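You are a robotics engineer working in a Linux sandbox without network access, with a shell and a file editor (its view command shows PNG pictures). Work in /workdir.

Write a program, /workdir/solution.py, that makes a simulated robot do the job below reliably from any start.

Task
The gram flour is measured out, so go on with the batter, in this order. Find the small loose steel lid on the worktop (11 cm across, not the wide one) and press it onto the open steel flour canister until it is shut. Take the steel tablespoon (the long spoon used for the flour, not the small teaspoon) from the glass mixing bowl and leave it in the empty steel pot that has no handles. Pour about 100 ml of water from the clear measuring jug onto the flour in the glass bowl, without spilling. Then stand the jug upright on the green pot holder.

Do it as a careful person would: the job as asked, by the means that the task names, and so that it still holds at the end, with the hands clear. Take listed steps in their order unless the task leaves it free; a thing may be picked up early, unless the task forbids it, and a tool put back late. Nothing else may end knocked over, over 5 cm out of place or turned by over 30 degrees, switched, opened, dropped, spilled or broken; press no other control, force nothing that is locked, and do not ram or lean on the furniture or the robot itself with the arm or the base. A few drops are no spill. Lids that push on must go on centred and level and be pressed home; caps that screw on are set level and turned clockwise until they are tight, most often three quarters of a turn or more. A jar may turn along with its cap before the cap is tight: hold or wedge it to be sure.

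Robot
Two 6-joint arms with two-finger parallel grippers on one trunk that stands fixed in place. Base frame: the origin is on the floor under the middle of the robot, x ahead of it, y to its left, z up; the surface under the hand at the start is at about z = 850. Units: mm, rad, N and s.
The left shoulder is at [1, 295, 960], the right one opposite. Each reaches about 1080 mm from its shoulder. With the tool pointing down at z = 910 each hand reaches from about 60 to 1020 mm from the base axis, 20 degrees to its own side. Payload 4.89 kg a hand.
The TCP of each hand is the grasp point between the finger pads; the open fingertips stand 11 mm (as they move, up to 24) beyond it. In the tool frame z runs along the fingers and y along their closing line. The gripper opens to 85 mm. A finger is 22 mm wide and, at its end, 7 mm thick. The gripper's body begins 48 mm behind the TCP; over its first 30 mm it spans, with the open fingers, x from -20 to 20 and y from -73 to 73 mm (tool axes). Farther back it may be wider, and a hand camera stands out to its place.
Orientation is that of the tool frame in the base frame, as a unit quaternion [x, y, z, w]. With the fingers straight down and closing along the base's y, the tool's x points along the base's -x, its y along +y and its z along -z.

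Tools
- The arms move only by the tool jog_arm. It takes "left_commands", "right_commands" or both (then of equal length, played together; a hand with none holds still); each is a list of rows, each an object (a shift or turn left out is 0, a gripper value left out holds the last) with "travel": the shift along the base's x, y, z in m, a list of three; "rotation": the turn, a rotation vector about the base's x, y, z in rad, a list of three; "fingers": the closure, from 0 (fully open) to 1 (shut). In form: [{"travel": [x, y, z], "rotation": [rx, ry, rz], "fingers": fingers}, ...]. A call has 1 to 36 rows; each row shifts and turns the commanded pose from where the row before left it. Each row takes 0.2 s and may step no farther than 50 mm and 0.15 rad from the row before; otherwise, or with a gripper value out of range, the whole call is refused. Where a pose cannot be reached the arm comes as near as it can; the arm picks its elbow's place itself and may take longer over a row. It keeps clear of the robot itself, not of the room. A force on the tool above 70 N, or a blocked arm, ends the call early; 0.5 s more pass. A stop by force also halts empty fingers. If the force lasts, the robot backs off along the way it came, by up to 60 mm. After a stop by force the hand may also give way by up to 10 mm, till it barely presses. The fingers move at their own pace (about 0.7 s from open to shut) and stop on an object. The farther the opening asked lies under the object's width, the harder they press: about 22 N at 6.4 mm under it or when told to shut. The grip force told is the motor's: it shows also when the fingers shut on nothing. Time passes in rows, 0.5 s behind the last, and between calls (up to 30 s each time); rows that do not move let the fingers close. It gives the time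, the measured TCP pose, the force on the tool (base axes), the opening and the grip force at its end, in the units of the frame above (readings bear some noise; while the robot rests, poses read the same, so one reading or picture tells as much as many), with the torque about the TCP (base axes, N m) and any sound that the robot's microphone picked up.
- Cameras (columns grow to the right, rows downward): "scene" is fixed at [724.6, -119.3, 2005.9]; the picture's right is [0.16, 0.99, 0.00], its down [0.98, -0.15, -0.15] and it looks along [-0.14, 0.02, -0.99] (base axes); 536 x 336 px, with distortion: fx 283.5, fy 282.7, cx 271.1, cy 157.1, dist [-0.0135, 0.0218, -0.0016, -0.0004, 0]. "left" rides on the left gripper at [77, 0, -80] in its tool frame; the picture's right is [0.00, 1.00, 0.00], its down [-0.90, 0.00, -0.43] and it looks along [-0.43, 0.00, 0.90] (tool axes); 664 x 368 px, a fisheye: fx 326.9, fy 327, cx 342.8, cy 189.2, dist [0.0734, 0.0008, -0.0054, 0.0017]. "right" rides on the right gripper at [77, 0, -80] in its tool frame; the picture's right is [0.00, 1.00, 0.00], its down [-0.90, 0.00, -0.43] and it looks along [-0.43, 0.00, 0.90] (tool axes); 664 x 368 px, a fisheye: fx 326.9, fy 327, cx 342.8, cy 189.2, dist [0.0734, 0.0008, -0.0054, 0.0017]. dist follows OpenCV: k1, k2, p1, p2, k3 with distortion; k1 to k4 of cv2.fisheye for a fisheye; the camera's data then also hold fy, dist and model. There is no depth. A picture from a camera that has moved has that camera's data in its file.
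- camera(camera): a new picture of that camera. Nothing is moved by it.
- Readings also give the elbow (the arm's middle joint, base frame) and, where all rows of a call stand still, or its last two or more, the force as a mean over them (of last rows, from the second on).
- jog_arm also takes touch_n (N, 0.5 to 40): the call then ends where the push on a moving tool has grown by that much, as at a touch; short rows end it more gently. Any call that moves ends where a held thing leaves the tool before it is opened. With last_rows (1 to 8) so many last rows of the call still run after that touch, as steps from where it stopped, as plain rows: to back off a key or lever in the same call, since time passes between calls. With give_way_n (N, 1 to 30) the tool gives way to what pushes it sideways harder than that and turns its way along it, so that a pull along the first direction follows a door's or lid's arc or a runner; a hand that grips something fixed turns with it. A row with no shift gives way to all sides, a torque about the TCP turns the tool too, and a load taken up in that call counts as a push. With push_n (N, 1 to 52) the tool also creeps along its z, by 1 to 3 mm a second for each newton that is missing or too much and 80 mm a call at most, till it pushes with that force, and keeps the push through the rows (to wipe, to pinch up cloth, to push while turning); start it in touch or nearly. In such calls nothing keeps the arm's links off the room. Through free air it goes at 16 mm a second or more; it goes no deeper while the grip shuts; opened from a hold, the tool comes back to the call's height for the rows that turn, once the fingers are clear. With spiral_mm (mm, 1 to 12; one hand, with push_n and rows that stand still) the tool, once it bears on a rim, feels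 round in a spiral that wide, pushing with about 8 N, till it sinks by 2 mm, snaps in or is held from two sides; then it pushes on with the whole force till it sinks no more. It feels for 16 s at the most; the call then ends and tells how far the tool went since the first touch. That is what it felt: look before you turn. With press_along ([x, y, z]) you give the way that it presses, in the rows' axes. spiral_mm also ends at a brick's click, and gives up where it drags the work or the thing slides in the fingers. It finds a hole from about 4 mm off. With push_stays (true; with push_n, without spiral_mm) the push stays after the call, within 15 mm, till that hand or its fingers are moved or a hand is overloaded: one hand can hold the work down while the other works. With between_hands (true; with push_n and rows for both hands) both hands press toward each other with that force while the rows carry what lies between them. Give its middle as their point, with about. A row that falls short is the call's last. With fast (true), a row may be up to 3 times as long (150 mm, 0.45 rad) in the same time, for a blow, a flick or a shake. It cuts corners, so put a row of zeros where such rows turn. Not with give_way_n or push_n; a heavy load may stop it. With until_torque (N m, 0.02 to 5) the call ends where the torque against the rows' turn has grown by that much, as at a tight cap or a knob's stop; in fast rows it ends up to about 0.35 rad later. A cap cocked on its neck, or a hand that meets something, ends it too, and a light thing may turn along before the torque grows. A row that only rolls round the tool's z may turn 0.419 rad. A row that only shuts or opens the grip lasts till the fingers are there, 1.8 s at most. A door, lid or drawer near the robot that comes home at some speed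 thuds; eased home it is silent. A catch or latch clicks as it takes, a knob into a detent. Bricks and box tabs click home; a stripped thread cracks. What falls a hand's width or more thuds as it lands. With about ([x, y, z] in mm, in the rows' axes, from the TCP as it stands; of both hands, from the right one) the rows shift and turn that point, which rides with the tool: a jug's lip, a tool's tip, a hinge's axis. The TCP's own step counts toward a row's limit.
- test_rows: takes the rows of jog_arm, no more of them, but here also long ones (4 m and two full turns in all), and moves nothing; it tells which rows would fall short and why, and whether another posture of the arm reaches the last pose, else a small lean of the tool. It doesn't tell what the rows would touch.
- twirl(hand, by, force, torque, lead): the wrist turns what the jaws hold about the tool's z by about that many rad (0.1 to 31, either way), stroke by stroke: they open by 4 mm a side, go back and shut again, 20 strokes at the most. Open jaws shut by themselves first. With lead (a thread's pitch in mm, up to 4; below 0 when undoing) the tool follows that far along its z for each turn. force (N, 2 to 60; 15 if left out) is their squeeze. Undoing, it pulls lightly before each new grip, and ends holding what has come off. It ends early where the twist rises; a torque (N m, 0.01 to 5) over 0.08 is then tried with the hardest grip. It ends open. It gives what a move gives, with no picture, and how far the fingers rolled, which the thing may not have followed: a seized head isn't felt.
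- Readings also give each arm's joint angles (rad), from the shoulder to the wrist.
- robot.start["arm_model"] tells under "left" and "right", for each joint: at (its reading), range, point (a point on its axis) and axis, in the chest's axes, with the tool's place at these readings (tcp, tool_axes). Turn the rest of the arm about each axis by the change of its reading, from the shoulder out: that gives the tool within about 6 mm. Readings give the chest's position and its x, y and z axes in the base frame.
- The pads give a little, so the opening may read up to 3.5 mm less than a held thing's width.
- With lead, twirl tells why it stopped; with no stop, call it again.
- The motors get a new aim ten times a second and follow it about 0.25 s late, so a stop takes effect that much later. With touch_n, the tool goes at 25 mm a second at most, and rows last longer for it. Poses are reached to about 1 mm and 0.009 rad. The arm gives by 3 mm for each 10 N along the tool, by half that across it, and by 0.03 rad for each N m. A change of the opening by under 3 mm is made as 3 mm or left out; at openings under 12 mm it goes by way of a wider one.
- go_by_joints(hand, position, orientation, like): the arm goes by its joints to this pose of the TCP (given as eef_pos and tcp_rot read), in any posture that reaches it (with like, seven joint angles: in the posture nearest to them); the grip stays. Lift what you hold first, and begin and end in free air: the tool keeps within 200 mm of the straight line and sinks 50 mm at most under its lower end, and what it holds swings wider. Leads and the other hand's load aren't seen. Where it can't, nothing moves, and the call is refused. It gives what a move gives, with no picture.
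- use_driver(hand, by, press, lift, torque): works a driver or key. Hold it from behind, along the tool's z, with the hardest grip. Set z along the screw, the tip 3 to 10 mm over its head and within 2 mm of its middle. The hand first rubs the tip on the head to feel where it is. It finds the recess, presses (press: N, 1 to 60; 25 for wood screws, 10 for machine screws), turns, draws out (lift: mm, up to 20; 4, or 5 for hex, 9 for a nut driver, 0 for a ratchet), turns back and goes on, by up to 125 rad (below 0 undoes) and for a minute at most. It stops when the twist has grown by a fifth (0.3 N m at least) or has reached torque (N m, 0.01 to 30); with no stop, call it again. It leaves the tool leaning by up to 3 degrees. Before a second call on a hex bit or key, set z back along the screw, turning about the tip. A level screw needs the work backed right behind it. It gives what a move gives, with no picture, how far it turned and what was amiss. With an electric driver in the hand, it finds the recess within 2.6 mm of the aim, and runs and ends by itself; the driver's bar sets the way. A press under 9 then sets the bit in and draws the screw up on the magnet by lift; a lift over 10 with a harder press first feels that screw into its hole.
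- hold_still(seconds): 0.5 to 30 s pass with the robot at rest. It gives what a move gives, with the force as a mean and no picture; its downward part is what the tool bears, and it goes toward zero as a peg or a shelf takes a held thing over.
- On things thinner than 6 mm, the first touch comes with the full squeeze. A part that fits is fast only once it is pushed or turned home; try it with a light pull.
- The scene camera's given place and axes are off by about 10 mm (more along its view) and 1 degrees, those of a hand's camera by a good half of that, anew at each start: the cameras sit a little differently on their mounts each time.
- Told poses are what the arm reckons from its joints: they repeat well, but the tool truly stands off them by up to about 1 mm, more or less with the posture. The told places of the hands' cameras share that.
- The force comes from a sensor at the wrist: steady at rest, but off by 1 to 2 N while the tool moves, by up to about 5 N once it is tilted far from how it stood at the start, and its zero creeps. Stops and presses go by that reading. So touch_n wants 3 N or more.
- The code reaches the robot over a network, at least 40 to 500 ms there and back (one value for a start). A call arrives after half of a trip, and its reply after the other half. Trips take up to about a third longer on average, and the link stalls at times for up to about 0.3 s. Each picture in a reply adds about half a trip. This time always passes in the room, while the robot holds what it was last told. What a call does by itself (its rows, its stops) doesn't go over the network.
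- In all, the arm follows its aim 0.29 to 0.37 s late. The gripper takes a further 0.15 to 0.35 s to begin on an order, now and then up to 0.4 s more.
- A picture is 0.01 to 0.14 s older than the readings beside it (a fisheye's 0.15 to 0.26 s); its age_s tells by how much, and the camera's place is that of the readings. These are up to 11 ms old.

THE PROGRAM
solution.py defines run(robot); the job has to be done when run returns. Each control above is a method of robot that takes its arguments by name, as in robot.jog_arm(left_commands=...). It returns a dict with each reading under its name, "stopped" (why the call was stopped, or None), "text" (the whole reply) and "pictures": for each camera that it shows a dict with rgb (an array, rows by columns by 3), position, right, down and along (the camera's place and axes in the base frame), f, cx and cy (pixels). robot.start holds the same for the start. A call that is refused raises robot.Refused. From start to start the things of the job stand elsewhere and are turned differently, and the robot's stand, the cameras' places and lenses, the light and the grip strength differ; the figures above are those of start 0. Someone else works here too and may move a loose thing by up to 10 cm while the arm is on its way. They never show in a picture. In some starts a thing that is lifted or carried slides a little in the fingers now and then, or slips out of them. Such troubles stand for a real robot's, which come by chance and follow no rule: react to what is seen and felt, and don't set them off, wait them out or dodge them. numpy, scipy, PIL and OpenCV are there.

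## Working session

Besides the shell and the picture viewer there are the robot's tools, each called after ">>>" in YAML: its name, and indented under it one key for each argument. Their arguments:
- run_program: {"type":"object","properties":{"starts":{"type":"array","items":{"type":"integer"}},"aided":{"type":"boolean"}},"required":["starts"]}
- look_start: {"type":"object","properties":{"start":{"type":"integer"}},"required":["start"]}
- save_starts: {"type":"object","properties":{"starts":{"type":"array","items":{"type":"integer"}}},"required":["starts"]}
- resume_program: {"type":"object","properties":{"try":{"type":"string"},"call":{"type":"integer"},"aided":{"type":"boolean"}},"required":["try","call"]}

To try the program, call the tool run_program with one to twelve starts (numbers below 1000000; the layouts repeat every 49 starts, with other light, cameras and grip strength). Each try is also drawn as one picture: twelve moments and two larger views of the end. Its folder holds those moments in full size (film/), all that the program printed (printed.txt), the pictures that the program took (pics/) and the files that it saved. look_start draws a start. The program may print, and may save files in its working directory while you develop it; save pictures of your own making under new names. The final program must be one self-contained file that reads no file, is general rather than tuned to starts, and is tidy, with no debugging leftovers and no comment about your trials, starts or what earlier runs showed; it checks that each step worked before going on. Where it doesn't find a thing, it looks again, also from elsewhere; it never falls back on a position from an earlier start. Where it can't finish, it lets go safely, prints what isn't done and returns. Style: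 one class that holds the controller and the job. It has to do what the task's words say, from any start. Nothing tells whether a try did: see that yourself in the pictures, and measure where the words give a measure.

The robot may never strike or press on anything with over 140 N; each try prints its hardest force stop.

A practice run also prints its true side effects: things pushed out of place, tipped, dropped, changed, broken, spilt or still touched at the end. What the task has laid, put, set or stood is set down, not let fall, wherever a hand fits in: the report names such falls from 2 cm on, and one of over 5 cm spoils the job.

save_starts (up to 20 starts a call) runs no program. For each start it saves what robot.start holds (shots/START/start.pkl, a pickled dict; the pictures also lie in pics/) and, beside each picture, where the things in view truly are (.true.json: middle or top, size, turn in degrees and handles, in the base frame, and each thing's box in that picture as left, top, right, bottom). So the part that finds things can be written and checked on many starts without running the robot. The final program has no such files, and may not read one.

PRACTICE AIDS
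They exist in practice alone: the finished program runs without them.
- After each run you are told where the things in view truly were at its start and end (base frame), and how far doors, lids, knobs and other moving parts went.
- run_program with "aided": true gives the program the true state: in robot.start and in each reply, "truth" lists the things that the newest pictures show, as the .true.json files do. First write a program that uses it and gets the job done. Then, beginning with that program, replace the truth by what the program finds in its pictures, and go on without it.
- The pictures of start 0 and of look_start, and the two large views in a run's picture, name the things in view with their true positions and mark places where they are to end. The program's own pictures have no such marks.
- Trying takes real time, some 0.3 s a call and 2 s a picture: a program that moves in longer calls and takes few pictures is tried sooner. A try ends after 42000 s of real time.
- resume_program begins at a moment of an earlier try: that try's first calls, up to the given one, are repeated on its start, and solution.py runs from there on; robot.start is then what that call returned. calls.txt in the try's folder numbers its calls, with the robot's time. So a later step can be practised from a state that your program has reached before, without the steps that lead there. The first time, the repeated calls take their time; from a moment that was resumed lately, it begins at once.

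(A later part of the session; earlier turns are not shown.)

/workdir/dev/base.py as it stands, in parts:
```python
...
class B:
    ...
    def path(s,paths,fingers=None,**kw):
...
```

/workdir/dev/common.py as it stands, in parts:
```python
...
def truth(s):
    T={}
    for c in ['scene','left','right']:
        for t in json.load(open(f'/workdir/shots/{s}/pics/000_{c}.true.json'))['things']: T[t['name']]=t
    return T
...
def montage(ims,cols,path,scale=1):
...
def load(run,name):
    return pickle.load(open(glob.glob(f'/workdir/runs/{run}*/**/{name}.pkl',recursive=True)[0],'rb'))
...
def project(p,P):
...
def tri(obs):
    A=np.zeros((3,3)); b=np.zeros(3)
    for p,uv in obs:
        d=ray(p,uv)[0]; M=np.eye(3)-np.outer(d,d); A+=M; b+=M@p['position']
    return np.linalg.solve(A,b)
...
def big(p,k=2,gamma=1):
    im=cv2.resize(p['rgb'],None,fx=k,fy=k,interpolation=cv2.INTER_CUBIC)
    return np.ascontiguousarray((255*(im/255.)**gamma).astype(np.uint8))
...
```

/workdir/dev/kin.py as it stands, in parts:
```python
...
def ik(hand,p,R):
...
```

View /workdir/start0/pics/000_scene.png

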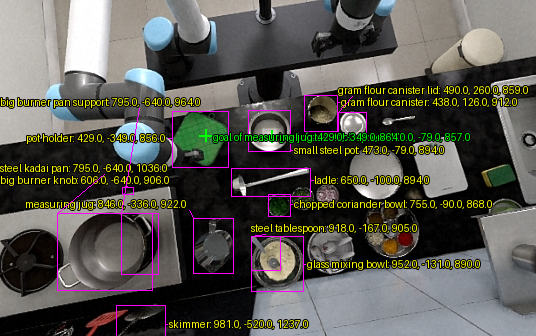

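```bash
cd /workdir; ls runs/004_start3 runs/004_start3/* | head -60; cat dev/e3.py; python3 -c "
import json
print(json.dumps(json.load(open('shots/3/pics/000_scene.true.json')))[:2500])"
```

```text
runs/004_start3/calls.txt
runs/004_start3/film.png
runs/004_start3/l0.pkl
runs/004_start3/l1.pkl
runs/004_start3/l2.pkl
runs/004_start3/l3.pkl
runs/004_start3/l4.pkl
runs/004_start3/printed.txt
runs/004_start3/r0.pkl
runs/004_start3/r1.pkl
runs/004_start3/r2.pkl
runs/004_start3/r3.pkl
runs/004_start3/r4.pkl
runs/004_start3/r5.pkl
runs/004_start3/r6.pkl
runs/004_start3/solution.py

runs/004_start3:
calls.txt
film
film.png
l0.pkl
l1.pkl
l2.pkl
l3.pkl
l4.pkl
pics
printed.txt
r0.pkl
r1.pkl
r2.pkl
r3.pkl
r4.pkl
r5.pkl
r6.pkl
solution.py

runs/004_start3/film:
00_0s.png
01_8s.png
02_8s.png
03_18s.png
04_18s.png
05_25s.png
06_25s.png
07_32s.png
08_32s.png
09_37s.png
10_37s.png
11_42s.png

runs/004_start3/pics:
000_left.json
000_left.png
000_right.json
000_right.png
000_scene.json
000_scene.png
002_left.json
002_left.png
def run(robot):
    b=B(robot)
    def lidt(tag):
        b.shot('left'); t=b.truth['gram flour canister lid']; c=b.truth['gram flour canister']; print('   ',tag,t['centre'],t['tilt'],c['centre'],c['tilt'])
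    psi=-50; O={'right':hd(psi),'left':hd(psi+180)}; A=O['right']; Tn=hd(psi+90); be=np.radians(10)
    R={h:frame(-Z*np.cos(be)-O[h]*np.sin(be),O[h]) for h in O}
    H={'left':20.0*np.cos(be)+1.9+1.8,'right':24.2*np.cos(be)+1.9+1.8}
    def both(d,**kw): return b.shift({h:np.array(d,float) for h in O},**kw)
    def rep(tag):
        F=b.F('left')+b.F('right')-F0; print('  ',tag,'z %.1f %.1f F a%.1f t%.1f z%.1f sq %.1f'%(b.pose('left')[0][2]-H['left'],b.pose('right')[0][2]-H['right'],F@A,F@Tn,F[2],b.F('left')@O['left']),b.M('left'),b.last['left_gripper_width'])
    b.grip({'left':0.33,'right':1})
    c=b.T('gram flour canister lid')*[1,1,0]
    b.move({h:(c+O[h]*90+Z*1100,R[h]) for h in O})
    D={'left':62,'right':71}
    errs=((0,1.5),(-1.5,-1),(2,0),(1,-2),(-2,1.5),(0,0))
    for da,dt in errs:
        c=b.T('gram flour canister lid')*[1,1,0]
        b.move({h:(c+O[h]*(D[h]+(8 if h=='left' else 14))+Z*(862+H[h]),R[h]) for h in O})
        b.move({h:(c+O[h]*(D[h]+(8 if h=='left' else 14))+Z*(850+H[h]),R[h]) for h in O},step=4)
        b.shift({'left':A*14},step=3,still=2); F0=b.F('left')+b.F('right')
        b.shift({'right':-A*12},step=2,touch_n=4)
        b.shift({h:-O[h]*2.7 for h in O},step=1,still=3); rep('grip'); lidt('')
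        print('  rel',(b.T('gram flour canister lid')-b.pose('left')[0])@A,(b.T('gram flour canister lid')-b.pose('left')[0])@Tn,'sep',(b.pose('right')[0]-b.pose('left')[0])@A)
        home=b.pose('left')[0]
        both(Z*140,step=20,ease=True)
        can=b.T('gram flour canister')
        goal=can*[1,1,0]-A*D['left']+Z*(850+125+6+H['left'])+A*da+Tn*dt
        both((goal-b.pose('left')[0])*[1,1,0],step=20,ease=True); both(goal-b.pose('left')[0],step=5,still=3)
        F0=b.F('left')+b.F('right'); print('off',da,dt); rep('above'); lidt('')
        o=both(-Z*10,step=1,touch_n=3); b.still(); rep('touch' if o['stopped'] else 'free'); lidt('')
        if o['stopped']:
            k=np.arange(1,35)/34; r=3*np.sqrt(k)*np.minimum(1,(1-k)*8); a=2*np.pi*3.2*np.sqrt(k)
            d=np.stack([r*np.cos(a),r*np.sin(a),-0.7-1.3*k],1); d=np.r_[d,d[-1:],d[-1:]]
            b.path({h:[(b.cmd[h][0]+x,R[h]) for x in d] for h in O}); rep('spiral'); lidt('')
        o=both(-Z*12,step=1,touch_n=4); b.still(); rep('down'); lidt('')
        if (da,dt)==errs[-1]: break
        both(Z*25,step=5); lidt('up')
        both((home-A*6-b.pose('left')[0])*[1,1,0],step=20,ease=True); both(home+Z*10-A*6-b.pose('left')[0],step=20,ease=True); both(-Z*10,step=2,touch_n=4)
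        b.shift({h:O[h]*10 for h in O},step=4); both(Z*12); lidt('back')
    b.shift({h:O[h]*10 for h in O},step=3); lidt('released')
    both(Z*60)
    b.move({'right':(np.array([500,-150,1150.]),None)})
    can=b.T('gram flour canister')
    R=frame(-Z,O['left'])
    b.move({'left':(np.array([can[0],can[1],1030]),R)},fingers={'left':1}); lidt('above')
    b.move({'left':(np.array([can[0],can[1],995]),R)},step=3,touch_n=4); b.show('left'); lidt('touch')
    for f in (8,15,25,35,48):
        o=b.took(robot.jog_arm(left_commands=[{'travel':[0,0,0]}]*6,push_n=f)); b.show('left',f); lidt(f)
    b.move({'left':(np.array([can[0],can[1],1040]),R)}); lidt('after')
    b.move({'left':(np.array([can[0],can[1],995]),R)},step=3,touch_n=4); b.show('left')
    b.move({'left':(np.array([can[0],can[1],1100]),R)}); b.shot('left','shut')
{"time_s": 0.0, "things": [{"name": "gram flour canister", "centre": [419.0, 155.0, 912.0], "size": [104.0, 104.0, 125.0], "yaw": 129.0, "tilt": 0, "foot_top_z": [850.0, 975.0], "box": [305, 92, 334, 127]}, {"name": "steel tablespoon", "centre": [918.0, -117.0, 905.0], "size": [190.0, 46.0, 57.0], "yaw": -152.0, "tilt": 20, "foot_top_z": [845.0, 965.0], "box": [315, 234, 348, 262]}, {"name": "small steel pot", "centre": [441.0, -63.0, 894.0], "size": [158.0, 158.0, 88.0], "yaw": -150.0, "tilt": 0, "foot_top_z": [850.0, 938.0], "box": [259, 119, 298, 157]}, {"name": "measuring jug", "centre": [860.0, -293.0, 922.0], "size": [173.0, 120.0, 145.0], "yaw": 84.0, "tilt": 0, "foot_top_z": [850.0, 995.0], "handles": [[869.0, -213.0, 930.0]], "box": [261, 246, 308, 283]}, {"name": "glass mixing bowl", "centre": [952.0, -81.0, 890.0], "size": [184.0, 184.0, 81.0], "yaw": -90.0, "tilt": 0, "foot_top_z": [850.0, 931.0], "box": [322, 226, 372, 279]}, {"name": "pot holder",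 "centre": [429.0, -364.0, 856.0], "size": [182.0, 201.0, 12.0], "yaw": 48.0, "tilt": 0, "foot_top_z": [850.0, 862.0], "box": [190, 154, 241, 202]}, {"name": "gram flour canister lid", "centre": [490.0, 310.0, 859.0], "size": [112.0, 112.0, 18.0], "yaw": -90.0, "tilt": 0, "foot_top_z": [850.0, 868.0], "box": [342, 100, 367, 123]}, {"name": "ladle", "centre": [650.0, -50.0, 894.0], "size": [309.0, 82.0, 87.0], "yaw": -86.0, "tilt": 0, "foot_top_z": [850.0, 937.0], "handles": [[647.0, 6.0, 867.0]], "box": [275, 160, 337, 208]}, {"name": "spice box lid", "centre": [695.0, 360.0, 857.0], "size": [210.0, 210.0, 14.0], "yaw": -90.0, "tilt": 0, "foot_top_z": [850.0, 864.0], "box": [367, 120, 417, 166]}, {"name": "teaspoon", "centre": [500.0, 500.0, 857.0], "size": [140.0, 29.0, 14.0], "yaw": -90.0, "tilt": 0, "foot_top_z": [850.0, 864.0], "handles": [[500.0, 519.0, 857.0]], "box": [377, 87, 401, 101]}, {"name": "chopped onion bowl", "centre": [750.0, 150.0, 868.0], "size": [84.0, 84.0, 37.0], "yaw": -90.0, "tilt": 0, "foot_top_z": [850.0, 887.0], "box": [350, 167, 372, 187]}]}
```

```bash
cd /workdir/dev; cat > /tmp/a.py <<'E'
import sys; sys.path.insert(0,'/workdir/dev')
from common import *
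ims=[]
for n in ('r0','r1','r2','r3','r4','r5','r6'):
    d=load('004_start3',n); p=d['pic']; print(n,p['position'],p['along'],project(p,[840,-160,950]))
for n in ('r2','r3'):
    p=load('004_start3',n)['pic']; u,v=project(p,[890,-135,925]).astype(int)
    im=big(p,4,0.7); ims.append(im[max(0,(v-90)*4):(v+90)*4,max(0,(u-110)*4):(u+110)*4]); print(n,max(0,u-110),max(0,v-90))
montage(ims,2,'/workdir/viz/a.png')
E
python3 /tmp/a.py
```

```text
r0 [ 752.8 -294.1 1201.6] [ 0.43  0.   -0.9 ] [497.67 155.18]
r1 [ 763.4 -294.1 1111.8] [ 0.43  0.   -0.9 ] [558.91 188.57]
r2 [ 779.6 -138.9 1157.6] [ 0.43  0.   -0.9 ] [310.55 135.05]
r3 [ 784.5 -102.5 1079.6] [ 0.43  0.   -0.9 ] [214.73 175.5 ]
r4 [ 662.  -296.8 1114. ] [ 0.74 -0.   -0.67] [170.43 180.43]
r5 [ 676.1 -363.4 1049.7] [ 0.73 -0.01 -0.68] [ 61.26 128.3 ]
r6 [ 683.7 -306.3 1065.8] [ 0.73 -0.02 -0.68] [120.7  143.73]
r2 237 97
r3 176 148
```

View /workdir/viz/a.png

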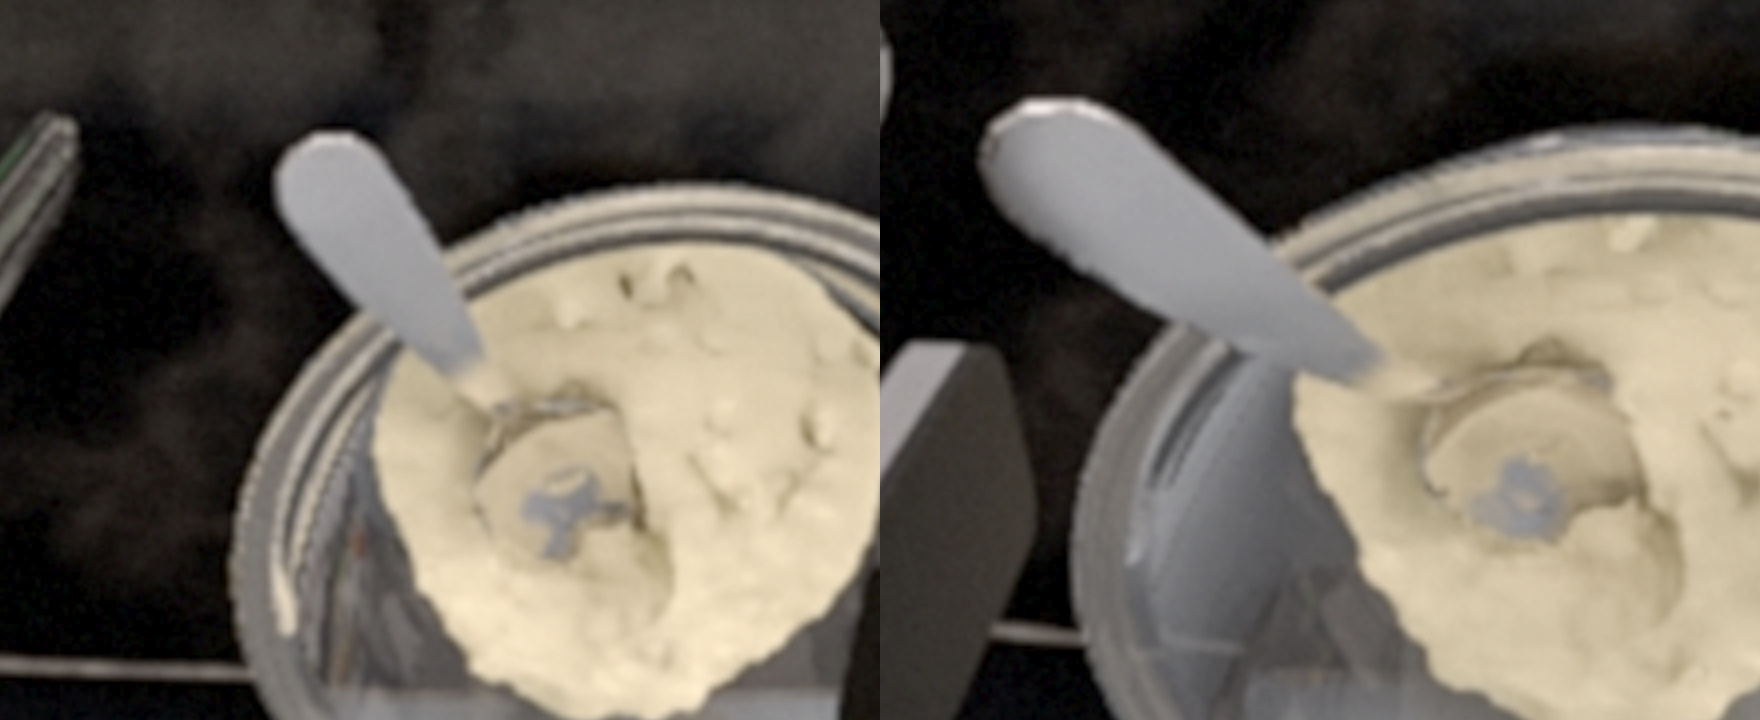

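```bash
cd /workdir/dev; cat > /tmp/a.py <<'E'
import sys; sys.path.insert(0,'/workdir/dev')
from common import *
a=load('004_start3','r2')['pic']; b=load('004_start3','r3')['pic']
def P(x,y,X,Y): return tri([(a,(x/4+237-.4,y/4+97-.4)),(b,((X-880)/4+176-.4,Y/4+148-.4))])
for n,v in dict(tip=(308,135,1010,108),neck=(465,368,1368,375),bowl=(560,490,1535,470),L=(277,190,985,185),R=(385,160,1115,112),neckL=(447,380,1345,383),neckR=(485,355,1388,358),root=(495,412,1435,400)).items():
    p=P(*v); print(n,p,np.hypot(*(p[:2]-[952,-81])))
for s in range(0,52,4):
    T=truth(s)
    t=T.get('steel tablespoon'); 
    if t: print(s,np.array(t['centre'])-T['glass mixing bowl']['centre'],t['yaw'],t['tilt'],t.get('handles'))
E
python3 /tmp/a.py
```

```text
tip [ 833.1  -156.46  964.48] 140.82709305402906
neck [ 893.85 -129.86  921.13] 75.95284603376416
bowl [ 946.9  -105.09  878.66] 24.623975950378753
L [ 842.45 -161.71  962.87] 136.07594733889158
R [ 835.87 -145.38  963.19] 132.77752002239777
neckL [ 897.58 -133.68  918.42] 75.74160417962672
neckR [ 889.89 -126.23  922.88] 76.8304284854623
root [ 915.76 -122.41  897.51] 55.02946212601106
0 [-34. -36.  15.] -152.0 20 None
4 [-34. -36.  15.] -152.0 20 None
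8 [-34. -36.  15.] -152.0 20 None
12 [-34. -36.  15.] -152.0 20 None
16 [-34. -36.  15.] -152.0 20 None
20 [-34. -36.  15.] -152.0 20 None
24 [-34. -36.  15.] -152.0 20 None
28 [-34. -36.  15.] -152.0 20 None
32 [-34. -36.  15.] -152.0 20 None
36 [-34. -36.  15.] -152.0 20 None
40 [-34. -36.  15.] -152.0 20 None
44 [-34. -36.  15.] -152.0 20 None
48 [-34. -36.  15.] -152.0 20 None
```

```bash
cd /workdir/dev; cat > /tmp/a.py <<'E'
import sys; sys.path.insert(0,'/workdir/dev')
from common import *
ims=[big(load(r,n)['pic'],1,0.8) for r in ('018_start3','018_start13') for n in ('flat1','up1','down1')]
montage([ims[i] for i in (0,3,1,4,2,5)],2,'/workdir/viz/a.png')
import itertools
for a,b in (('small steel pot','pot holder'),('small steel pot','gram flour canister'),('measuring jug','glass mixing bowl')):
    d=[np.hypot(*(np.array(T[a]['centre'])-T[b]['centre'])[:2]) for T in map(truth,range(49)) if a in T and b in T]; print(a,b,np.sort(d).round()[:8])
E
python3 /tmp/a.py
```

```text
small steel pot pot holder [195. 207. 217. 218. 230. 233. 233. 235.]
small steel pot gram flour canister [163. 182. 184. 187. 189. 190. 192. 192.]
measuring jug glass mixing bowl [189. 215. 216. 216. 226. 226. 231. 231.]
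```

View /workdir/viz/a.png

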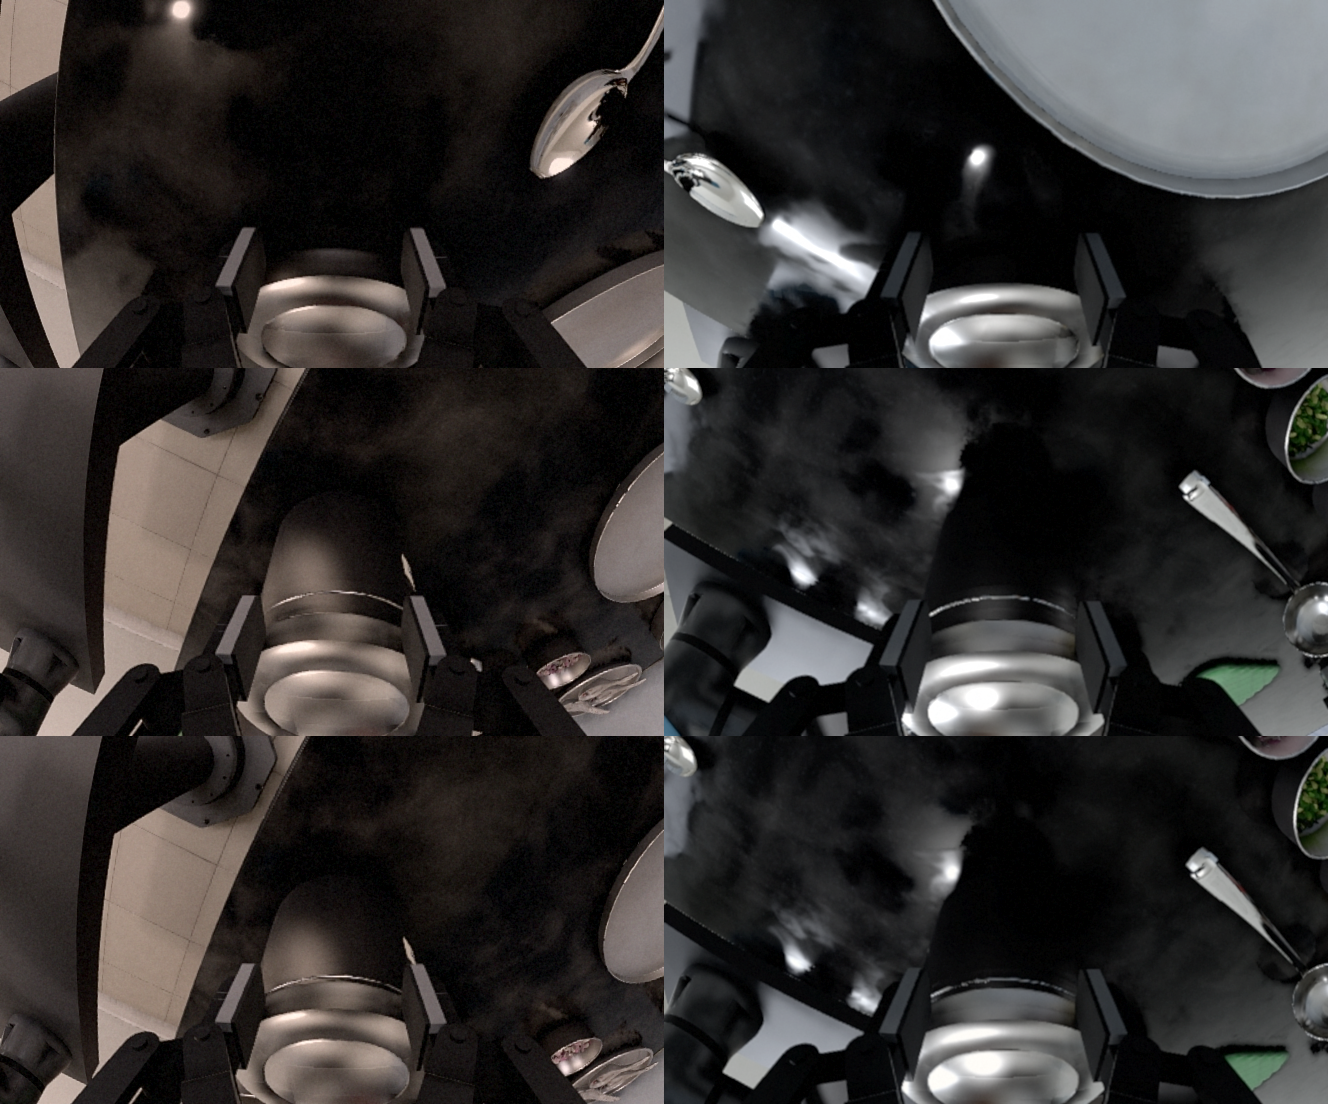

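```bash
cd /workdir/dev; cat > /tmp/a.py <<'E'
import sys; sys.path.insert(0,'/workdir/dev')
from common import *
ims=[big(load('013_start3',n)['pic'],1,0.7) for n in ('before0','before1','lifted','lifted2','tilt50','tilt62')]
montage(ims,2,'/workdir/viz/a.png')
E
python3 /tmp/a.py
```

```text
(no output)
```

View /workdir/viz/a.png

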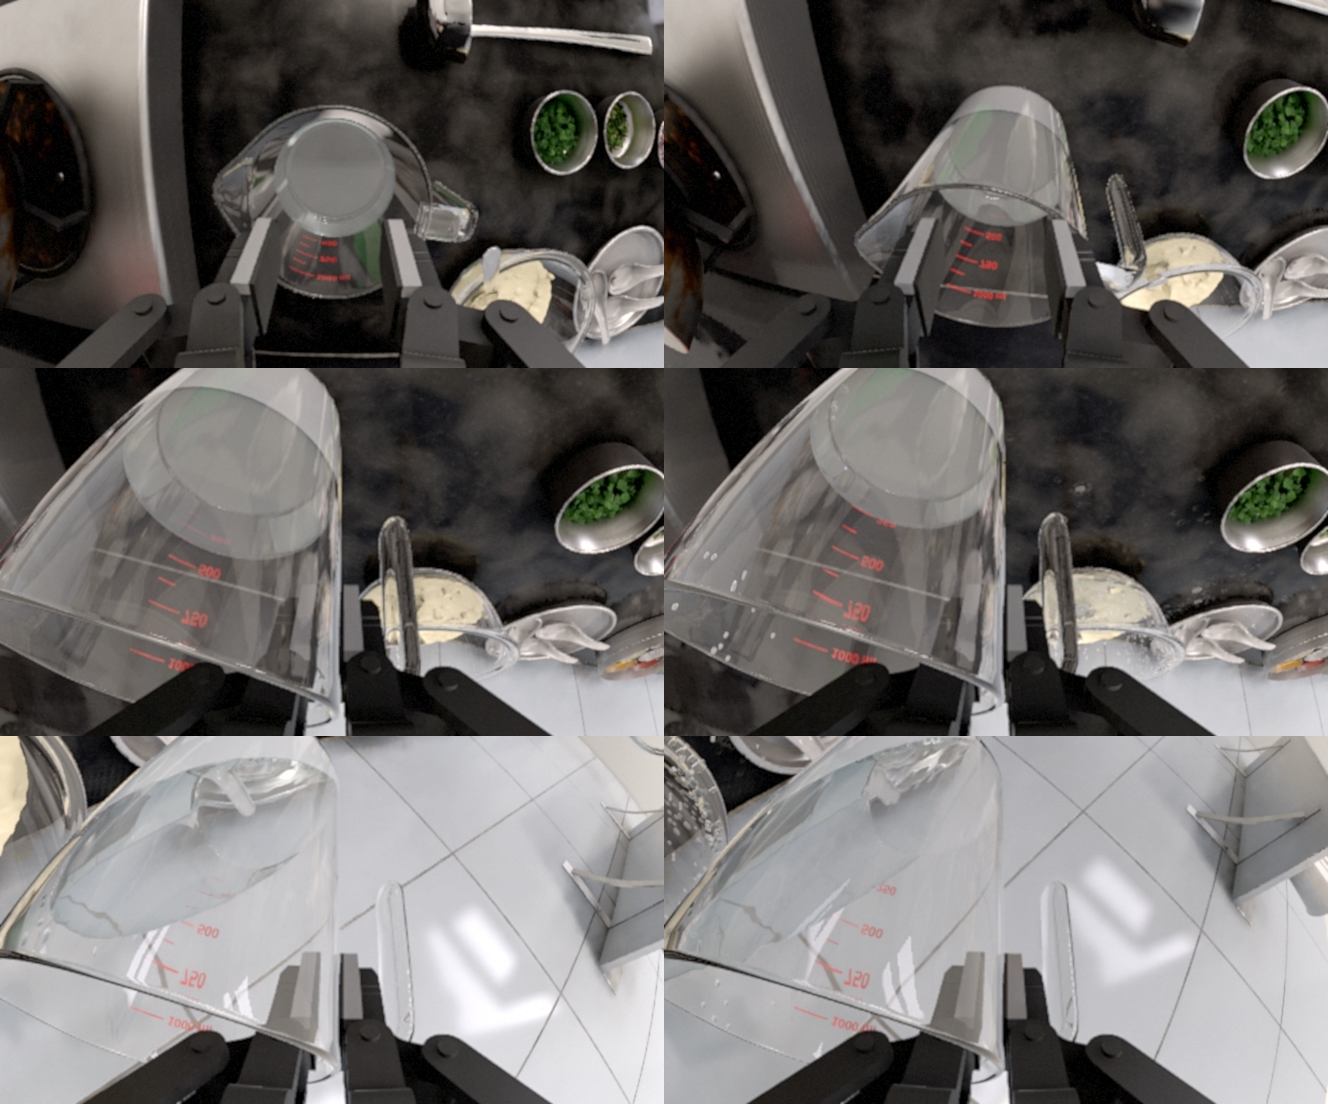

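```bash
cd /workdir; df -h . | tail -1; du -sh runs shots
cat > dev/core.py <<'E'
import numpy as np, cv2, pickle, time
from scipy.spatial.transform import Rotation
np.set_printoptions(precision=1, suppress=True, linewidth=160)
X, Y, Z = np.eye(3)
HANDS = ("left", "right")
TOP = 850.0

def unit(v):
    v = np.asarray(v, float)
    return v / np.linalg.norm(v)
def heading(degrees):
    return np.array([np.cos(np.radians(degrees)), np.sin(np.radians(degrees)), 0.0])
def bearing(v):
    return np.degrees(np.arctan2(v[1], v[0]))
def at_height(p, z):
    return np.array([p[0], p[1], z], float)
def turned(axis, degrees):
    return Rotation.from_rotvec(np.radians(degrees) * np.asarray(axis)).as_matrix()
def rotvec(R):
    return Rotation.from_matrix(R).as_rotvec()
def frame(z, x):
    z = unit(z)
    x = unit(x - z * (z @ x))
    return np.column_stack([x, np.cross(z, x), z])
def posture(hand, p, R):
    side = 1.0 if hand == "left" else -1.0
    z = R[:, 2]
    wrist = p - 241.8 * z - [60.0, 420.0 * side, 960.0]
    swing = bearing(wrist) + side * np.degrees(np.arcsin(133.6 / max(np.hypot(*wrist[:2]), 140.0)))
    across = heading(swing + 90.0)
    link = unit(np.cross(z, across))
    stretch = np.linalg.norm(wrist - 99.8 * link + side * 133.6 * across)
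    return stretch, np.arctan2(link @ R[:, 1], -link @ R[:, 0]), link

class Core:
    def __init__(self, robot):
        self.robot = robot
        self.state = dict(robot.start)
        self.aim = {h: self.pose(h) for h in HANDS}
        self.log = []; self.truth = {}; self.note(robot.start)
    def note(self, reply):
        self.state.update(reply)
        t = reply.get('truth') or []
        for t in (t['things'] if isinstance(t, dict) else t):
            o = self.truth.get(t['name']); self.truth[t['name']] = t
            if o and t['name'] not in self.busy and np.linalg.norm(np.array(o['centre']) - t['centre']) > 3: print('MOVED', self.state['time_s'], t['name'], o['centre'], t['centre'], o['yaw'], t['yaw'], t['tilt'])
        if reply.get('stopped') and 'as much as' not in reply['stopped']: print('STOP', self.state['time_s'], reply['stopped'][:70])
        x = [l for l in reply['text'].split('\n') if not l.startswith(('left','right','chest','time','stopped','taken','truth')) and l]
        if x: print('TEXT', x)
        return reply
    busy = ()
    def pose(self, hand):
        return (np.array(self.state[hand + "_eef_pos"], float), Rotation.from_quat(self.state[hand + "_tcp_rot"]).as_matrix())
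    def force(self, hand):
        return np.array(self.state[hand + "_force"], float)
    def width(self, hand):
        return self.state[hand + "_gripper_width"]
    def play(self, paths, fingers=None, **options):
        count = len(next(iter(paths.values())))
        for first in range(0, count, 36):
            rows = {}
            for hand, path in paths.items():
                rows[hand] = []
                for p, R in path[first:first + 36]:
                    p0, R0 = self.aim[hand]
                    rows[hand].append({"travel": ((p - p0) / 1000).tolist(), "rotation": rotvec(R @ R0.T).tolist()})
                    self.aim[hand] = (p, R)
                if fingers is not None:
                    rows[hand][0]["fingers"] = fingers
            reply = self.note(self.robot.jog_arm(**{h + "_commands": r for h, r in rows.items()}, **options))
            for hand in paths:
                gap = np.linalg.norm(self.pose(hand)[0] - self.aim[hand][0])
                if reply["stopped"] or gap > 4 + 0.6 * np.linalg.norm(self.force(hand)):
                    if not reply['stopped']: print('short', hand, round(gap), self.state[hand + '_joint angles'])
                    self.aim[hand] = self.pose(hand)
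            if reply["stopped"]:
                return reply["stopped"]
        return None
    @staticmethod
    def shares(count, ease, rest):
        count = max(1, int(np.ceil(count * (1.6 if ease else 1))))
        u = np.arange(1, count + 1) / count
        return np.r_[(1 - np.cos(np.pi * u)) / 2 if ease else u, np.ones(rest)]
    def move(self, goals, step=35.0, turn=0.1, ease=False, rest=0, **options):
        legs = {h: (*self.aim[h], p - self.aim[h][0], rotvec(R @ self.aim[h][1].T)) for h, (p, R) in goals.items()}
        count = max(max(np.linalg.norm(d) / step, np.linalg.norm(w) / turn) for _, _, d, w in legs.values())
        return self.play({h: [(p + u * d, Rotation.from_rotvec(u * w).as_matrix() @ R) for u in self.shares(count, ease, rest)]
                          for h, (p, R, d, w) in legs.items()}, **options)
    def shift(self, hand, by, **options):
        return self.move({hand: (self.aim[hand][0] + by, self.aim[hand][1])}, **options)
    def grip(self, hands, fingers):
        return self.play({h: [self.aim[h]] * 3 for h in hands}, fingers)
    def sweep(self, hand, goal, count):
        (p0, R0), (p1, R1) = self.aim[hand], goal
        roll0, roll1 = posture(hand, p0, R0)[1], posture(hand, p1, R1)[1]
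        path = []
        for u in np.arange(1, count + 1) / count:
            p, z, roll = p0 + u * (p1 - p0), unit(R0[:, 2] + u * (R1[:, 2] - R0[:, 2])), roll0 + u * (roll1 - roll0)
            link = posture(hand, p, frame(z, X))[2]
            path.append((p, frame(z, -np.cos(roll) * link - np.sin(roll) * np.cross(z, link))))
        return path
    def travel(self, goals, fingers=None):
        count = 1
        for hand, goal in goals.items():
            path = [self.aim[hand]] + self.sweep(hand, goal, 20)
            turn = max(np.linalg.norm(rotvec(b[1] @ a[1].T)) for a, b in zip(path, path[1:]))
            count = max(count, 20 * turn / 0.135, np.linalg.norm(goal[0] - path[0][0]) / 45)
        self.play({h: self.sweep(h, g, int(np.ceil(count))) + [g] for h, g in goals.items()}, fingers)
        for hand in goals:
            self.aim[hand] = self.pose(hand)
    def settle(self, goals):
        self.aim.update({h: self.pose(h) for h in goals})
        self.move(goals, rest=1)
    def picture(self, camera, tag=''):
        p = self.note(self.robot.camera(camera=camera))["pictures"][camera]
        self.log.append(dict(tag=tag, cam=camera, pic={k: v for k, v in p.items() if k != 'rgb'}, truth=dict(self.truth), read={k: v for k, v in self.state.items() if k not in ('pictures', 'truth', 'arm_model', 'text')}))
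        return p
    def viewpoint(self, target, distance, side, slant=11.6):
        """Tool pose whose camera sees the target from that side."""
        out = heading(side)
        back = Z * np.cos(np.radians(slant)) + out * np.sin(np.radians(slant))
        R = turned(np.cross(Z, out), slant - 11.6) @ frame(-Z, out)
        return target + distance * back - R @ [77.0, 0.0, -80.0], R
    def look(self, hand, target, distance, side=None, slant=11.6, tag=''):
        if side is None: side = self.homeward(hand, target)
        self.travel({hand: self.viewpoint(target, distance, side, slant)})
        self.play({hand: [self.aim[hand]]})
        return self.picture(hand, tag)
    def homeward(self, hand, p):
        return bearing(np.array([60.0, 420.0 if hand == "left" else -420.0]) - p[:2])
E
cat > dev/a1.py <<'E'
N = dict(lid='gram flour canister lid', can='gram flour canister', pot='small steel pot', bowl='glass mixing bowl', spoon='steel tablespoon', jug='measuring jug', holder='pot holder')
class Cook(Core):
    def T(self, n, z): return at_height(self.truth[N[n]]['centre'], z)
    def tell(self, tag, n):
        t = self.truth[N[n]]; print('  ', tag, self.state['time_s'], [int(x) for x in t['centre']], 'y%d t%d' % (t['yaw'], t['tilt']), 'w%.1f' % self.width('right'))
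    def park(self, hands=HANDS):
        self.travel({h: (np.array([400.0, 400.0 if h == 'left' else -330.0, 1300.0]), frame(-Z, -X)) for h in hands}, 0.0)
    def survey(self):
        self.travel({h: (np.array([420.0, 230.0 if h == 'left' else -230.0, 1320.0]), frame(-Z, -X)) for h in HANDS})
        for c in ('scene',) + HANDS: self.picture(c, 'survey')
    def calibrate(self, hand):
        for side, distance, slant in ((0, 300, 11.6), (-90, 180, 25), (90, 180, 25), (0, 170, 30)):
            c = self.T('can', 975)
            self.look(hand, c, distance, self.homeward(hand, c) + side, slant, 'calib')
        self.shift(hand, Z * 80)
    # lid
    def lid_frames(self, psi):
        out = {'right': heading(psi), 'left': -heading(psi)}
        return out, {h: frame(-Z * np.cos(np.radians(10)) - o * np.sin(np.radians(10)), o) for h, o in out.items()}
    def plan_lid(self, lid, can):
        balls = np.array([(0, s * y, z, r) for s in (-1, 1) for y, z, r in ((50, -45, 20), (50, -70, 20), (32, 0, 14))] + [(0, 0, -100, 43), (77, 0, -88, 30), (45, 0, -100, 28)])
        def merit(psi):
            out, R = self.lid_frames(psi); m = [30]
            for h in HANDS:
                for e in (61, 75):
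                    P = at_height(lid, 875) + out[h] * e + balls[:, :3] @ R[h].T
                    m.append((np.hypot(*(P - can)[:, :2].T) - 52 - balls[:, 3]).min())
                stretch, roll = np.array([posture(h, at_height(c, z) + out[h] * 61, R[h])[:2] for c, z in ((lid, 875), (lid, 1100), (can, 1100))]).T
                m += [800 - stretch.max(), 100 * (2.95 - max(np.abs(roll).max(), np.ptp(roll)))]
            return min(m) - 0.05 * abs(psi + 70)
        return max(range(-170, 10, 5), key=merit)
    def close_canister(self):
        self.calibrate('right'); self.park(['right']); self.calibrate('left')
        self.look('left', self.T('lid', 868), 260, tag='lid')
        psi = self.plan_lid(self.T('lid', 868), self.T('can', 975)); out, R = self.lid_frames(psi); A = out['right']; across = np.cross(Z, A); H = 23.4
        c = self.T('lid', TOP)
        self.travel({h: (c + out[h] * 85 + Z * 280, R[h]) for h in HANDS}, 0.33)
        self.move({h: (c + out[h] * 75 + Z * 150, R[h]) for h in HANDS}, rest=2)
        for h in HANDS: self.picture(h, 'lidhover')
        c = self.T('lid', TOP)
        wide = {h: c + out[h] * (68.5 if h == 'left' else 74.5) + Z * H for h in HANDS}
        g = {h: (wide[h] + Z * 30, R[h]) for h in HANDS}
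        self.move(g, step=20, rest=1); self.settle(g); self.picture('left', 'lidlow')
        if np.linalg.norm(self.T('lid', TOP) - c) > 4: print('lid gone'); return
        self.move({h: (wide[h], R[h]) for h in HANDS}, step=5)
        self.shift('left', A * 14, step=3, rest=2); S0 = self.force('left') @ out['left']
        now = [at_height(self.pose('left')[0], TOP) + A * 60.5, 0.0]
        rel = {h: out[h] * 60.5 + Z * H for h in HANDS}
        self.move({'right': (now[0] + rel['right'] + A * 1.5, R['right'])}, step=2, rest=1)
        bias = {h: self.aim[h][0] - now[0] - rel[h] for h in HANDS}
        def hands(c, t, h):
            Q = turned(-across, t); return c + Q @ rel[h], Q @ R[h]
        def play(L):
            s = self.play({h: [(hands(c, t, h)[0] + bias[h], hands(c, t, h)[1]) for c, t in L] for h in HANDS}); now[:] = L[-1]
            if s: now[0] = self.pose('left')[0] - hands(0 * now[0], now[1], 'left')[0]
            return s
        def carry(c, t, step=1, rest=0):
            for _ in range(3):
                u = self.shares(max(np.linalg.norm(c - now[0]), abs(t - now[1]) * 1.2) / step, False, rest)
                if not play([(now[0] + (c - now[0]) * k, now[1] + (t - now[1]) * k) for k in u]): return
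        def trim():
            e = {h: hands(*now, h)[0] - self.pose(h)[0] for h in HANDS}
            for h in HANDS: bias[h] += e[h] - A * ((e[h] - e['left']) @ A)
            carry(*now, rest=3)
        def squeeze(f):
            for _ in range(4):
                e = f - (self.force('left') @ out['left'] - S0)
                if abs(e) < 1.5: break
                for h in HANDS: bias[h] -= out[h] * np.clip(e / 4, -1.5, 1.5)
                carry(*now, rest=2)
        def both(tag):
            for h in HANDS: self.picture(h, tag)
            print('  ', tag, (self.T('lid', self.truth[N['lid']]['centre'][2] - 9) - now[0]).round(0), 't', self.truth[N['lid']]['tilt'], 'sq%.0f' % (self.force('left') @ out['left'] - S0))
        self.busy = [N['lid']]
        squeeze(6); carry(now[0] + Z * 8, 0, 2, 1); squeeze(12); trim(); both('lidheld')
        carry(at_height(now[0], 1075), 0, 15); carry(self.T('can', 1075), 0, 15, 2); both('lidhigh')
        goal = self.T('can', 975); beta = 4.5; lift = 52 * np.tan(np.radians(beta))
        carry(goal - A * 4 + Z * 15, 0, 12); carry(goal - A * 4 + Z * 8, beta, 2, 3); trim(); both('lidup')
        carry(goal - A * 4, beta, 1); carry(goal + A * 2.5, beta, 0.8, 3)
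        play([(goal + A * (2.5 + x) - Z * (lift + 1) * x + across * 1.5 * np.sin(x * 4 * np.pi), beta * max(0, 1 - 1.2 * x)) for x in self.shares(20, False, 3)])
        carry(goal + A * 3 - Z * 9, 0, 1, 3); both('liddown')
        g = {h: (self.pose(h)[0] + out[h] * 10, R[h]) for h in HANDS}
        if self.move(g, step=3): self.move(g, step=3)
        self.move({h: (g[h][0] + Z * 130, R[h]) for h in HANDS}, rest=2); both('lidfree')
        self.park(['right'])
        c = self.T('can', 1035); Rp = frame(-Z, out['left'])
        self.move({'left': (c + Z * 40, Rp)}, fingers=1.0); self.move({'left': (c - Z * 15, Rp)}, rest=1); self.settle({'left': (c - Z * 15, Rp)})
        self.shift('left', -Z * 25, step=3, touch_n=4); z0 = self.pose('left')[0][2]
        self.note(self.robot.jog_arm(left_commands=[{'travel': [0, 0, 0]}] * 12, push_n=48)); z1 = self.pose('left')[0][2]; f = self.force('left')[2]
        self.aim['left'] = self.pose('left'); self.shift('left', Z * 35, step=8, rest=1); self.settle({'left': (c - Z * 20, Rp)})
        self.shift('left', -Z * 25, step=3, touch_n=4); print('press', z0, z1, f, self.pose('left')[0][2])
        self.shift('left', Z * 130); self.picture('left', 'lidshut'); self.tell('shut', 'lid'); self.busy = []; self.park(['left'])
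    # spoon
    def move_spoon(self):
        h = 'right'
        self.look(h, self.T('pot', 938), 300, tag='pot')
        self.look(h, self.T('bowl', 931), 320, slant=30, tag='bowl')
        def handle():
            a = heading(self.truth[N['spoon']]['yaw']); return self.T('spoon', 948) + a * 66, a
        p, a = handle()
        for s in (-50, 50): self.look(h, p - a * 30, 230, bearing(a) + s, 25, tag='spoon')
        p, a = handle(); R = frame(-Z, a)
        self.travel({h: (p + Z * 90, R)}, 0.45); self.settle({h: (p + Z * 90, R)}); self.picture(h, 'spoonhover')
        p, a = handle()
        self.move({h: (p + Z * 90, R)}); s = self.move({h: (p + Z * 9, R)}, step=6, touch_n=5); self.busy = [N['spoon']]
        self.grip([h], 1.0); self.picture(h, 'spoongrip'); self.tell('grip %s' % bool(s), 'spoon')
        self.shift(h, a * 15 + Z * 15, step=4); self.shift(h, Z * 110, step=12, rest=2); self.picture(h, 'spoonlift'); self.tell('lift', 'spoon'); print(self.pose(h)[0])
        pot = self.T('pot', 938); others = [self.T('can', 938), self.T('holder', 938)]
        side = max(range(-180, 180, 10), key=lambda s: min(150, *[np.linalg.norm(pot + heading(s) * 110 - o) for o in others]) - 0.1 * abs((s - self.homeward(h, pot) + 180) % 360 - 180))
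        b = heading(side); R = turned(np.cross(Z, b), -10) @ frame(-Z, b); p = pot + b * 95 + Z * 28
        self.travel({h: (at_height(p, 1100), R)}); self.settle({h: (at_height(p, 1100), R)}); self.picture(h, 'spoonover'); self.tell('over', 'spoon'); print(side, self.pose(h)[0])
        self.picture('left', 'spoonside')
        p = self.T('pot', 938) + b * 95 + Z * 28
        self.move({h: (p + Z * 30, R)}, step=15); s = self.move({h: (p - Z * 12, R)}, step=3, touch_n=3); self.picture(h, 'spoondown'); self.tell('down %s %.0f' % (bool(s), self.pose(h)[0][2]), 'spoon')
        self.grip([h], 0.5); self.shift(h, Z * 120, step=15)
        self.look(h, self.T('pot', 938), 300, side, tag='potspoon'); self.tell('left', 'spoon'); print(self.T('pot', 0)); self.busy = []
    # jug
    def jug(self):
        u = -heading(self.truth[N['jug']]['yaw']); return self.T('jug', TOP) + 13 * u, bearing(u)
    def pinch(self, angle, lean, sign, height):
        n = heading(angle); t = sign * np.cross(Z, n)
        back = unit(Z + 0.09 * n) * np.cos(np.radians(lean)) + t * np.sin(np.radians(lean))
        return 56 * n + height * Z, frame(-back, t)
    def held(self, grip, c, yaw):
        Q = turned(Z, yaw); return c + Q @ grip[0], Q @ grip[1]
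    def pour(self):
        h = 'right'; bowl = self.T('bowl', TOP)
        for side, d, slant in ((0, 330, 25), (60, 260, 25), (-50, 260, 20)):
            c, yaw = self.jug(); self.look(h, c + Z * 100, d, self.homeward(h, c) + side, slant, tag='jug')
        spot = bowl + [-150, -190, 0]; c, yaw = self.jug()
        def merit(plan):
            angle, sign, turn = plan; g = self.pinch(angle, 0, sign, 120)
            P = [self.held(g, c + u * (spot - c) + Z * 20, yaw + u * turn) for u in np.linspace(0, 1, 9)]
            stretch, roll = np.array([posture(h, p, R)[:2] for p, R in P]).T
            parts = np.array([p + R @ q - (c + u * (spot - c)) for (p, R), u in zip(P, np.linspace(0, 1, 9)) for q in ((107, 0, -90), (0, 73, -60), (0, -73, -60))])
            return min(20, 795 - stretch.max(), 100 * (2.9 - max(np.abs(roll).max(), np.abs(np.diff(roll)).max()))) * 10 + parts[:, 1].min() - 0.3 * parts[:, 0].max() - 0.2 * abs(turn)
        short = (-100 - yaw + 180) % 360 - 180
        angle, sign, turn = max([(a, s, t) for a in (-140, -115, -90, -65, 65, 90, 115, 140) for s in (-1, 1) for t in (short, short - np.sign(short) * 360)], key=merit)
        print('stage', c, round(yaw), angle, sign, round(turn), round(merit((angle, sign, turn))))
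        g = self.pinch(angle, 0, sign, 120); p, R = self.held(g, c, yaw)
        self.travel({h: (p - R[:, 2] * 130, R)}, 0.5); self.move({h: (p - R[:, 2] * 70, R)}, rest=1); self.settle({h: (p - R[:, 2] * 70, R)}); self.picture(h, 'jughover')
        if np.linalg.norm(self.jug()[0] - c) > 4: print('jug gone'); return
        s = self.move({h: (p, R)}, step=8, touch_n=5); self.busy = [N['jug']]
        self.grip([h], 1.0); self.picture(h, 'jug1grip'); self.shift(h, Z * 15, step=4, ease=True)
        self.play({h: [self.held(g, c + u * (spot - c) + Z * 15, yaw + u * turn) for u in self.shares(max(abs(turn) / 6, np.linalg.norm(spot - c) / 10), True, 2)]})
        self.picture(h, 'jug1carried'); self.tell('carried %s' % bool(s), 'jug')
        self.shift(h, -Z * 20, step=2, touch_n=4); self.grip([h], 0.5); self.shift(h, -self.aim[h][1][:, 2] * 100, step=12)
        for side, d, slant in ((0, 330, 25), (50, 260, 25)):
            c, yaw = self.jug(); self.look(h, c + Z * 100, d, self.homeward(h, c) + side, slant, tag='jug2')
        c, yaw = self.jug(); g = self.pinch(-153, 28, 1, 124); p, R = self.held(g, c, yaw)
        self.travel({h: (p - R[:, 2] * 130, R)}, 0.62); self.move({h: (p - R[:, 2] * 65, R)}, rest=1); self.settle({h: (p - R[:, 2] * 65, R)}); self.picture(h, 'jug2hover')
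        s = self.move({h: (p, R)}, step=6, touch_n=5); self.grip([h], 1.0); self.picture(h, 'jug2grip')
        self.shift(h, Z * 20, step=4, ease=True, rest=8); self.picture(h, 'level'); self.tell('lifted %s' % bool(s), 'jug')
        low = self.aim[h]; d = heading(-100)
        def tilted(th):
            Q = turned(np.cross(Z, d), th) @ turned(Z, -100); lip = at_height(self.T('bowl', 0) - d * 10 - X * 10, np.interp(th, [0, 30, 48, 60, 70], [1105, 1050, 1000, 978, 965]))
            return lip + Q @ (g[0] - [73.5, 0, 145]), Q @ g[1]
        for top in TILTS:
            self.move({h: (low[0] + Z * 90, low[1])}, step=8, ease=True)
            over = (tilted(28)[0] - X * 60 + Z * 25, tilted(28)[1])
            self.move({h: over}, step=12, turn=0.05, ease=True); self.move({h: tilted(38)}, step=8, turn=0.04, ease=True, rest=2); self.picture(h, 'tilt38'); self.tell('38', 'jug')
            self.play({h: [tilted(t) for t in np.arange(39, top + 0.1, 0.5)] + [tilted(top)] * 15}); self.picture(h, 'tilt%d' % top); self.tell(top, 'jug')
            self.move({h: tilted(38)}, step=8, turn=0.06, ease=True); self.move({h: over}, step=12, turn=0.05, ease=True)
            self.move({h: (low[0] + Z * 90, low[1])}, step=12, turn=0.05, ease=True); self.move({h: low}, step=8, ease=True, rest=8); self.picture(h, 'level')
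        self.move({h: (low[0] + Z * 90, low[1])}, step=8, ease=True)
        self.picture('scene', 'holder'); goal = self.T('holder', TOP); pot = self.T('pot', TOP)
        def merit(y):
            stretch, roll, _ = posture(h, *self.held(g, goal + Z * 20, y))
            return min(40, stretch - 250, 100 * (2.8 - abs(roll)), np.linalg.norm(goal - heading(y) * 95 - pot) - 100) - 0.1 * abs(y + 100)
        y = max(range(-200, 0, 10), key=merit); print('end yaw', y, round(merit(y)))
        self.move({h: self.held(g, goal + Z * 110, y)}, step=14, turn=0.05, ease=True, rest=2); self.picture(h, 'overholder'); self.picture('scene', 'overholder'); self.tell('over', 'jug')
        goal = self.T('holder', TOP)
        self.move({h: self.held(g, goal + Z * 28, y)}, step=8, ease=True); s = self.shift(h, -Z * 24, step=2, touch_n=5); print('down', bool(s), self.pose(h)[0][2])
        self.grip([h], 0.62); self.shift(h, -self.aim[h][1][:, 2] * 110, step=12); self.tell('stood', 'jug')
        self.look(h, goal + Z * 100, 330, slant=20, tag='jugend'); self.tell('end', 'jug')
        self.look(h, self.T('bowl', 931), 320, slant=30, tag='bowlend'); self.park(['right'])
TILTS = (62,)
def run(robot):
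    c = Cook(robot)
    try:
        c.survey(); c.park(['left']); c.look('right', c.T('holder', 862), 380, tag='holder'); c.close_canister(); c.move_spoon(); c.pour()
    finally:
        pickle.dump(c.log, open('log.pkl', 'wb'))
E
cat >> dev/common.py <<'E'
def log(run):
    d=sorted(glob.glob(f'/workdir/runs/{run}'))[0]; L=pickle.load(open(d+'/log.pkl','rb'))
    fs=[f for f in sorted(glob.glob(d+'/pics/*.png'),key=lambda f:int(f.split('/')[-1].split('_')[0])) if not f.split('/')[-1].startswith('000_')]
    assert len(fs)==len(L),(len(fs),len(L))
    for e,f in zip(L,fs): e['file']=f; e['run']=d.split('/')[-1]
    return L
def pic(e): return dict(e['pic'],rgb=np.ascontiguousarray(cv2.imread(e['file'])[...,::-1]))
E
cat dev/core.py dev/a1.py > solution.py; cd dev; python3 - <<'E'
from core import *
import kin
rng=np.random.default_rng(0)
for h in HANDS:
    p=np.array([600,100,1000.]); R=frame(-Z+rng.normal(0,.3,3),heading(150)); k=kin.ik(h,p,R); print(posture(h,p,R),k['D'],k['q'][5],k['l'])
E
```

```text
/dev/vda        252G  2.0G   80G   3% /
486M	runs
149M	shots
(np.float64(568.6969390398676), np.float64(0.21438897151106892), array([ 1. , -0.3,  0.1])) 568.6969390398676 -0.21438897151106923 [ 1.  -0.3  0.1]
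(np.float64(722.0606773342017), np.float64(1.1624200501848043), array([ 0.8,  0.6, -0.1])) 722.0606773342016 1.1624200501848043 [ 0.8  0.6 -0.1]
```

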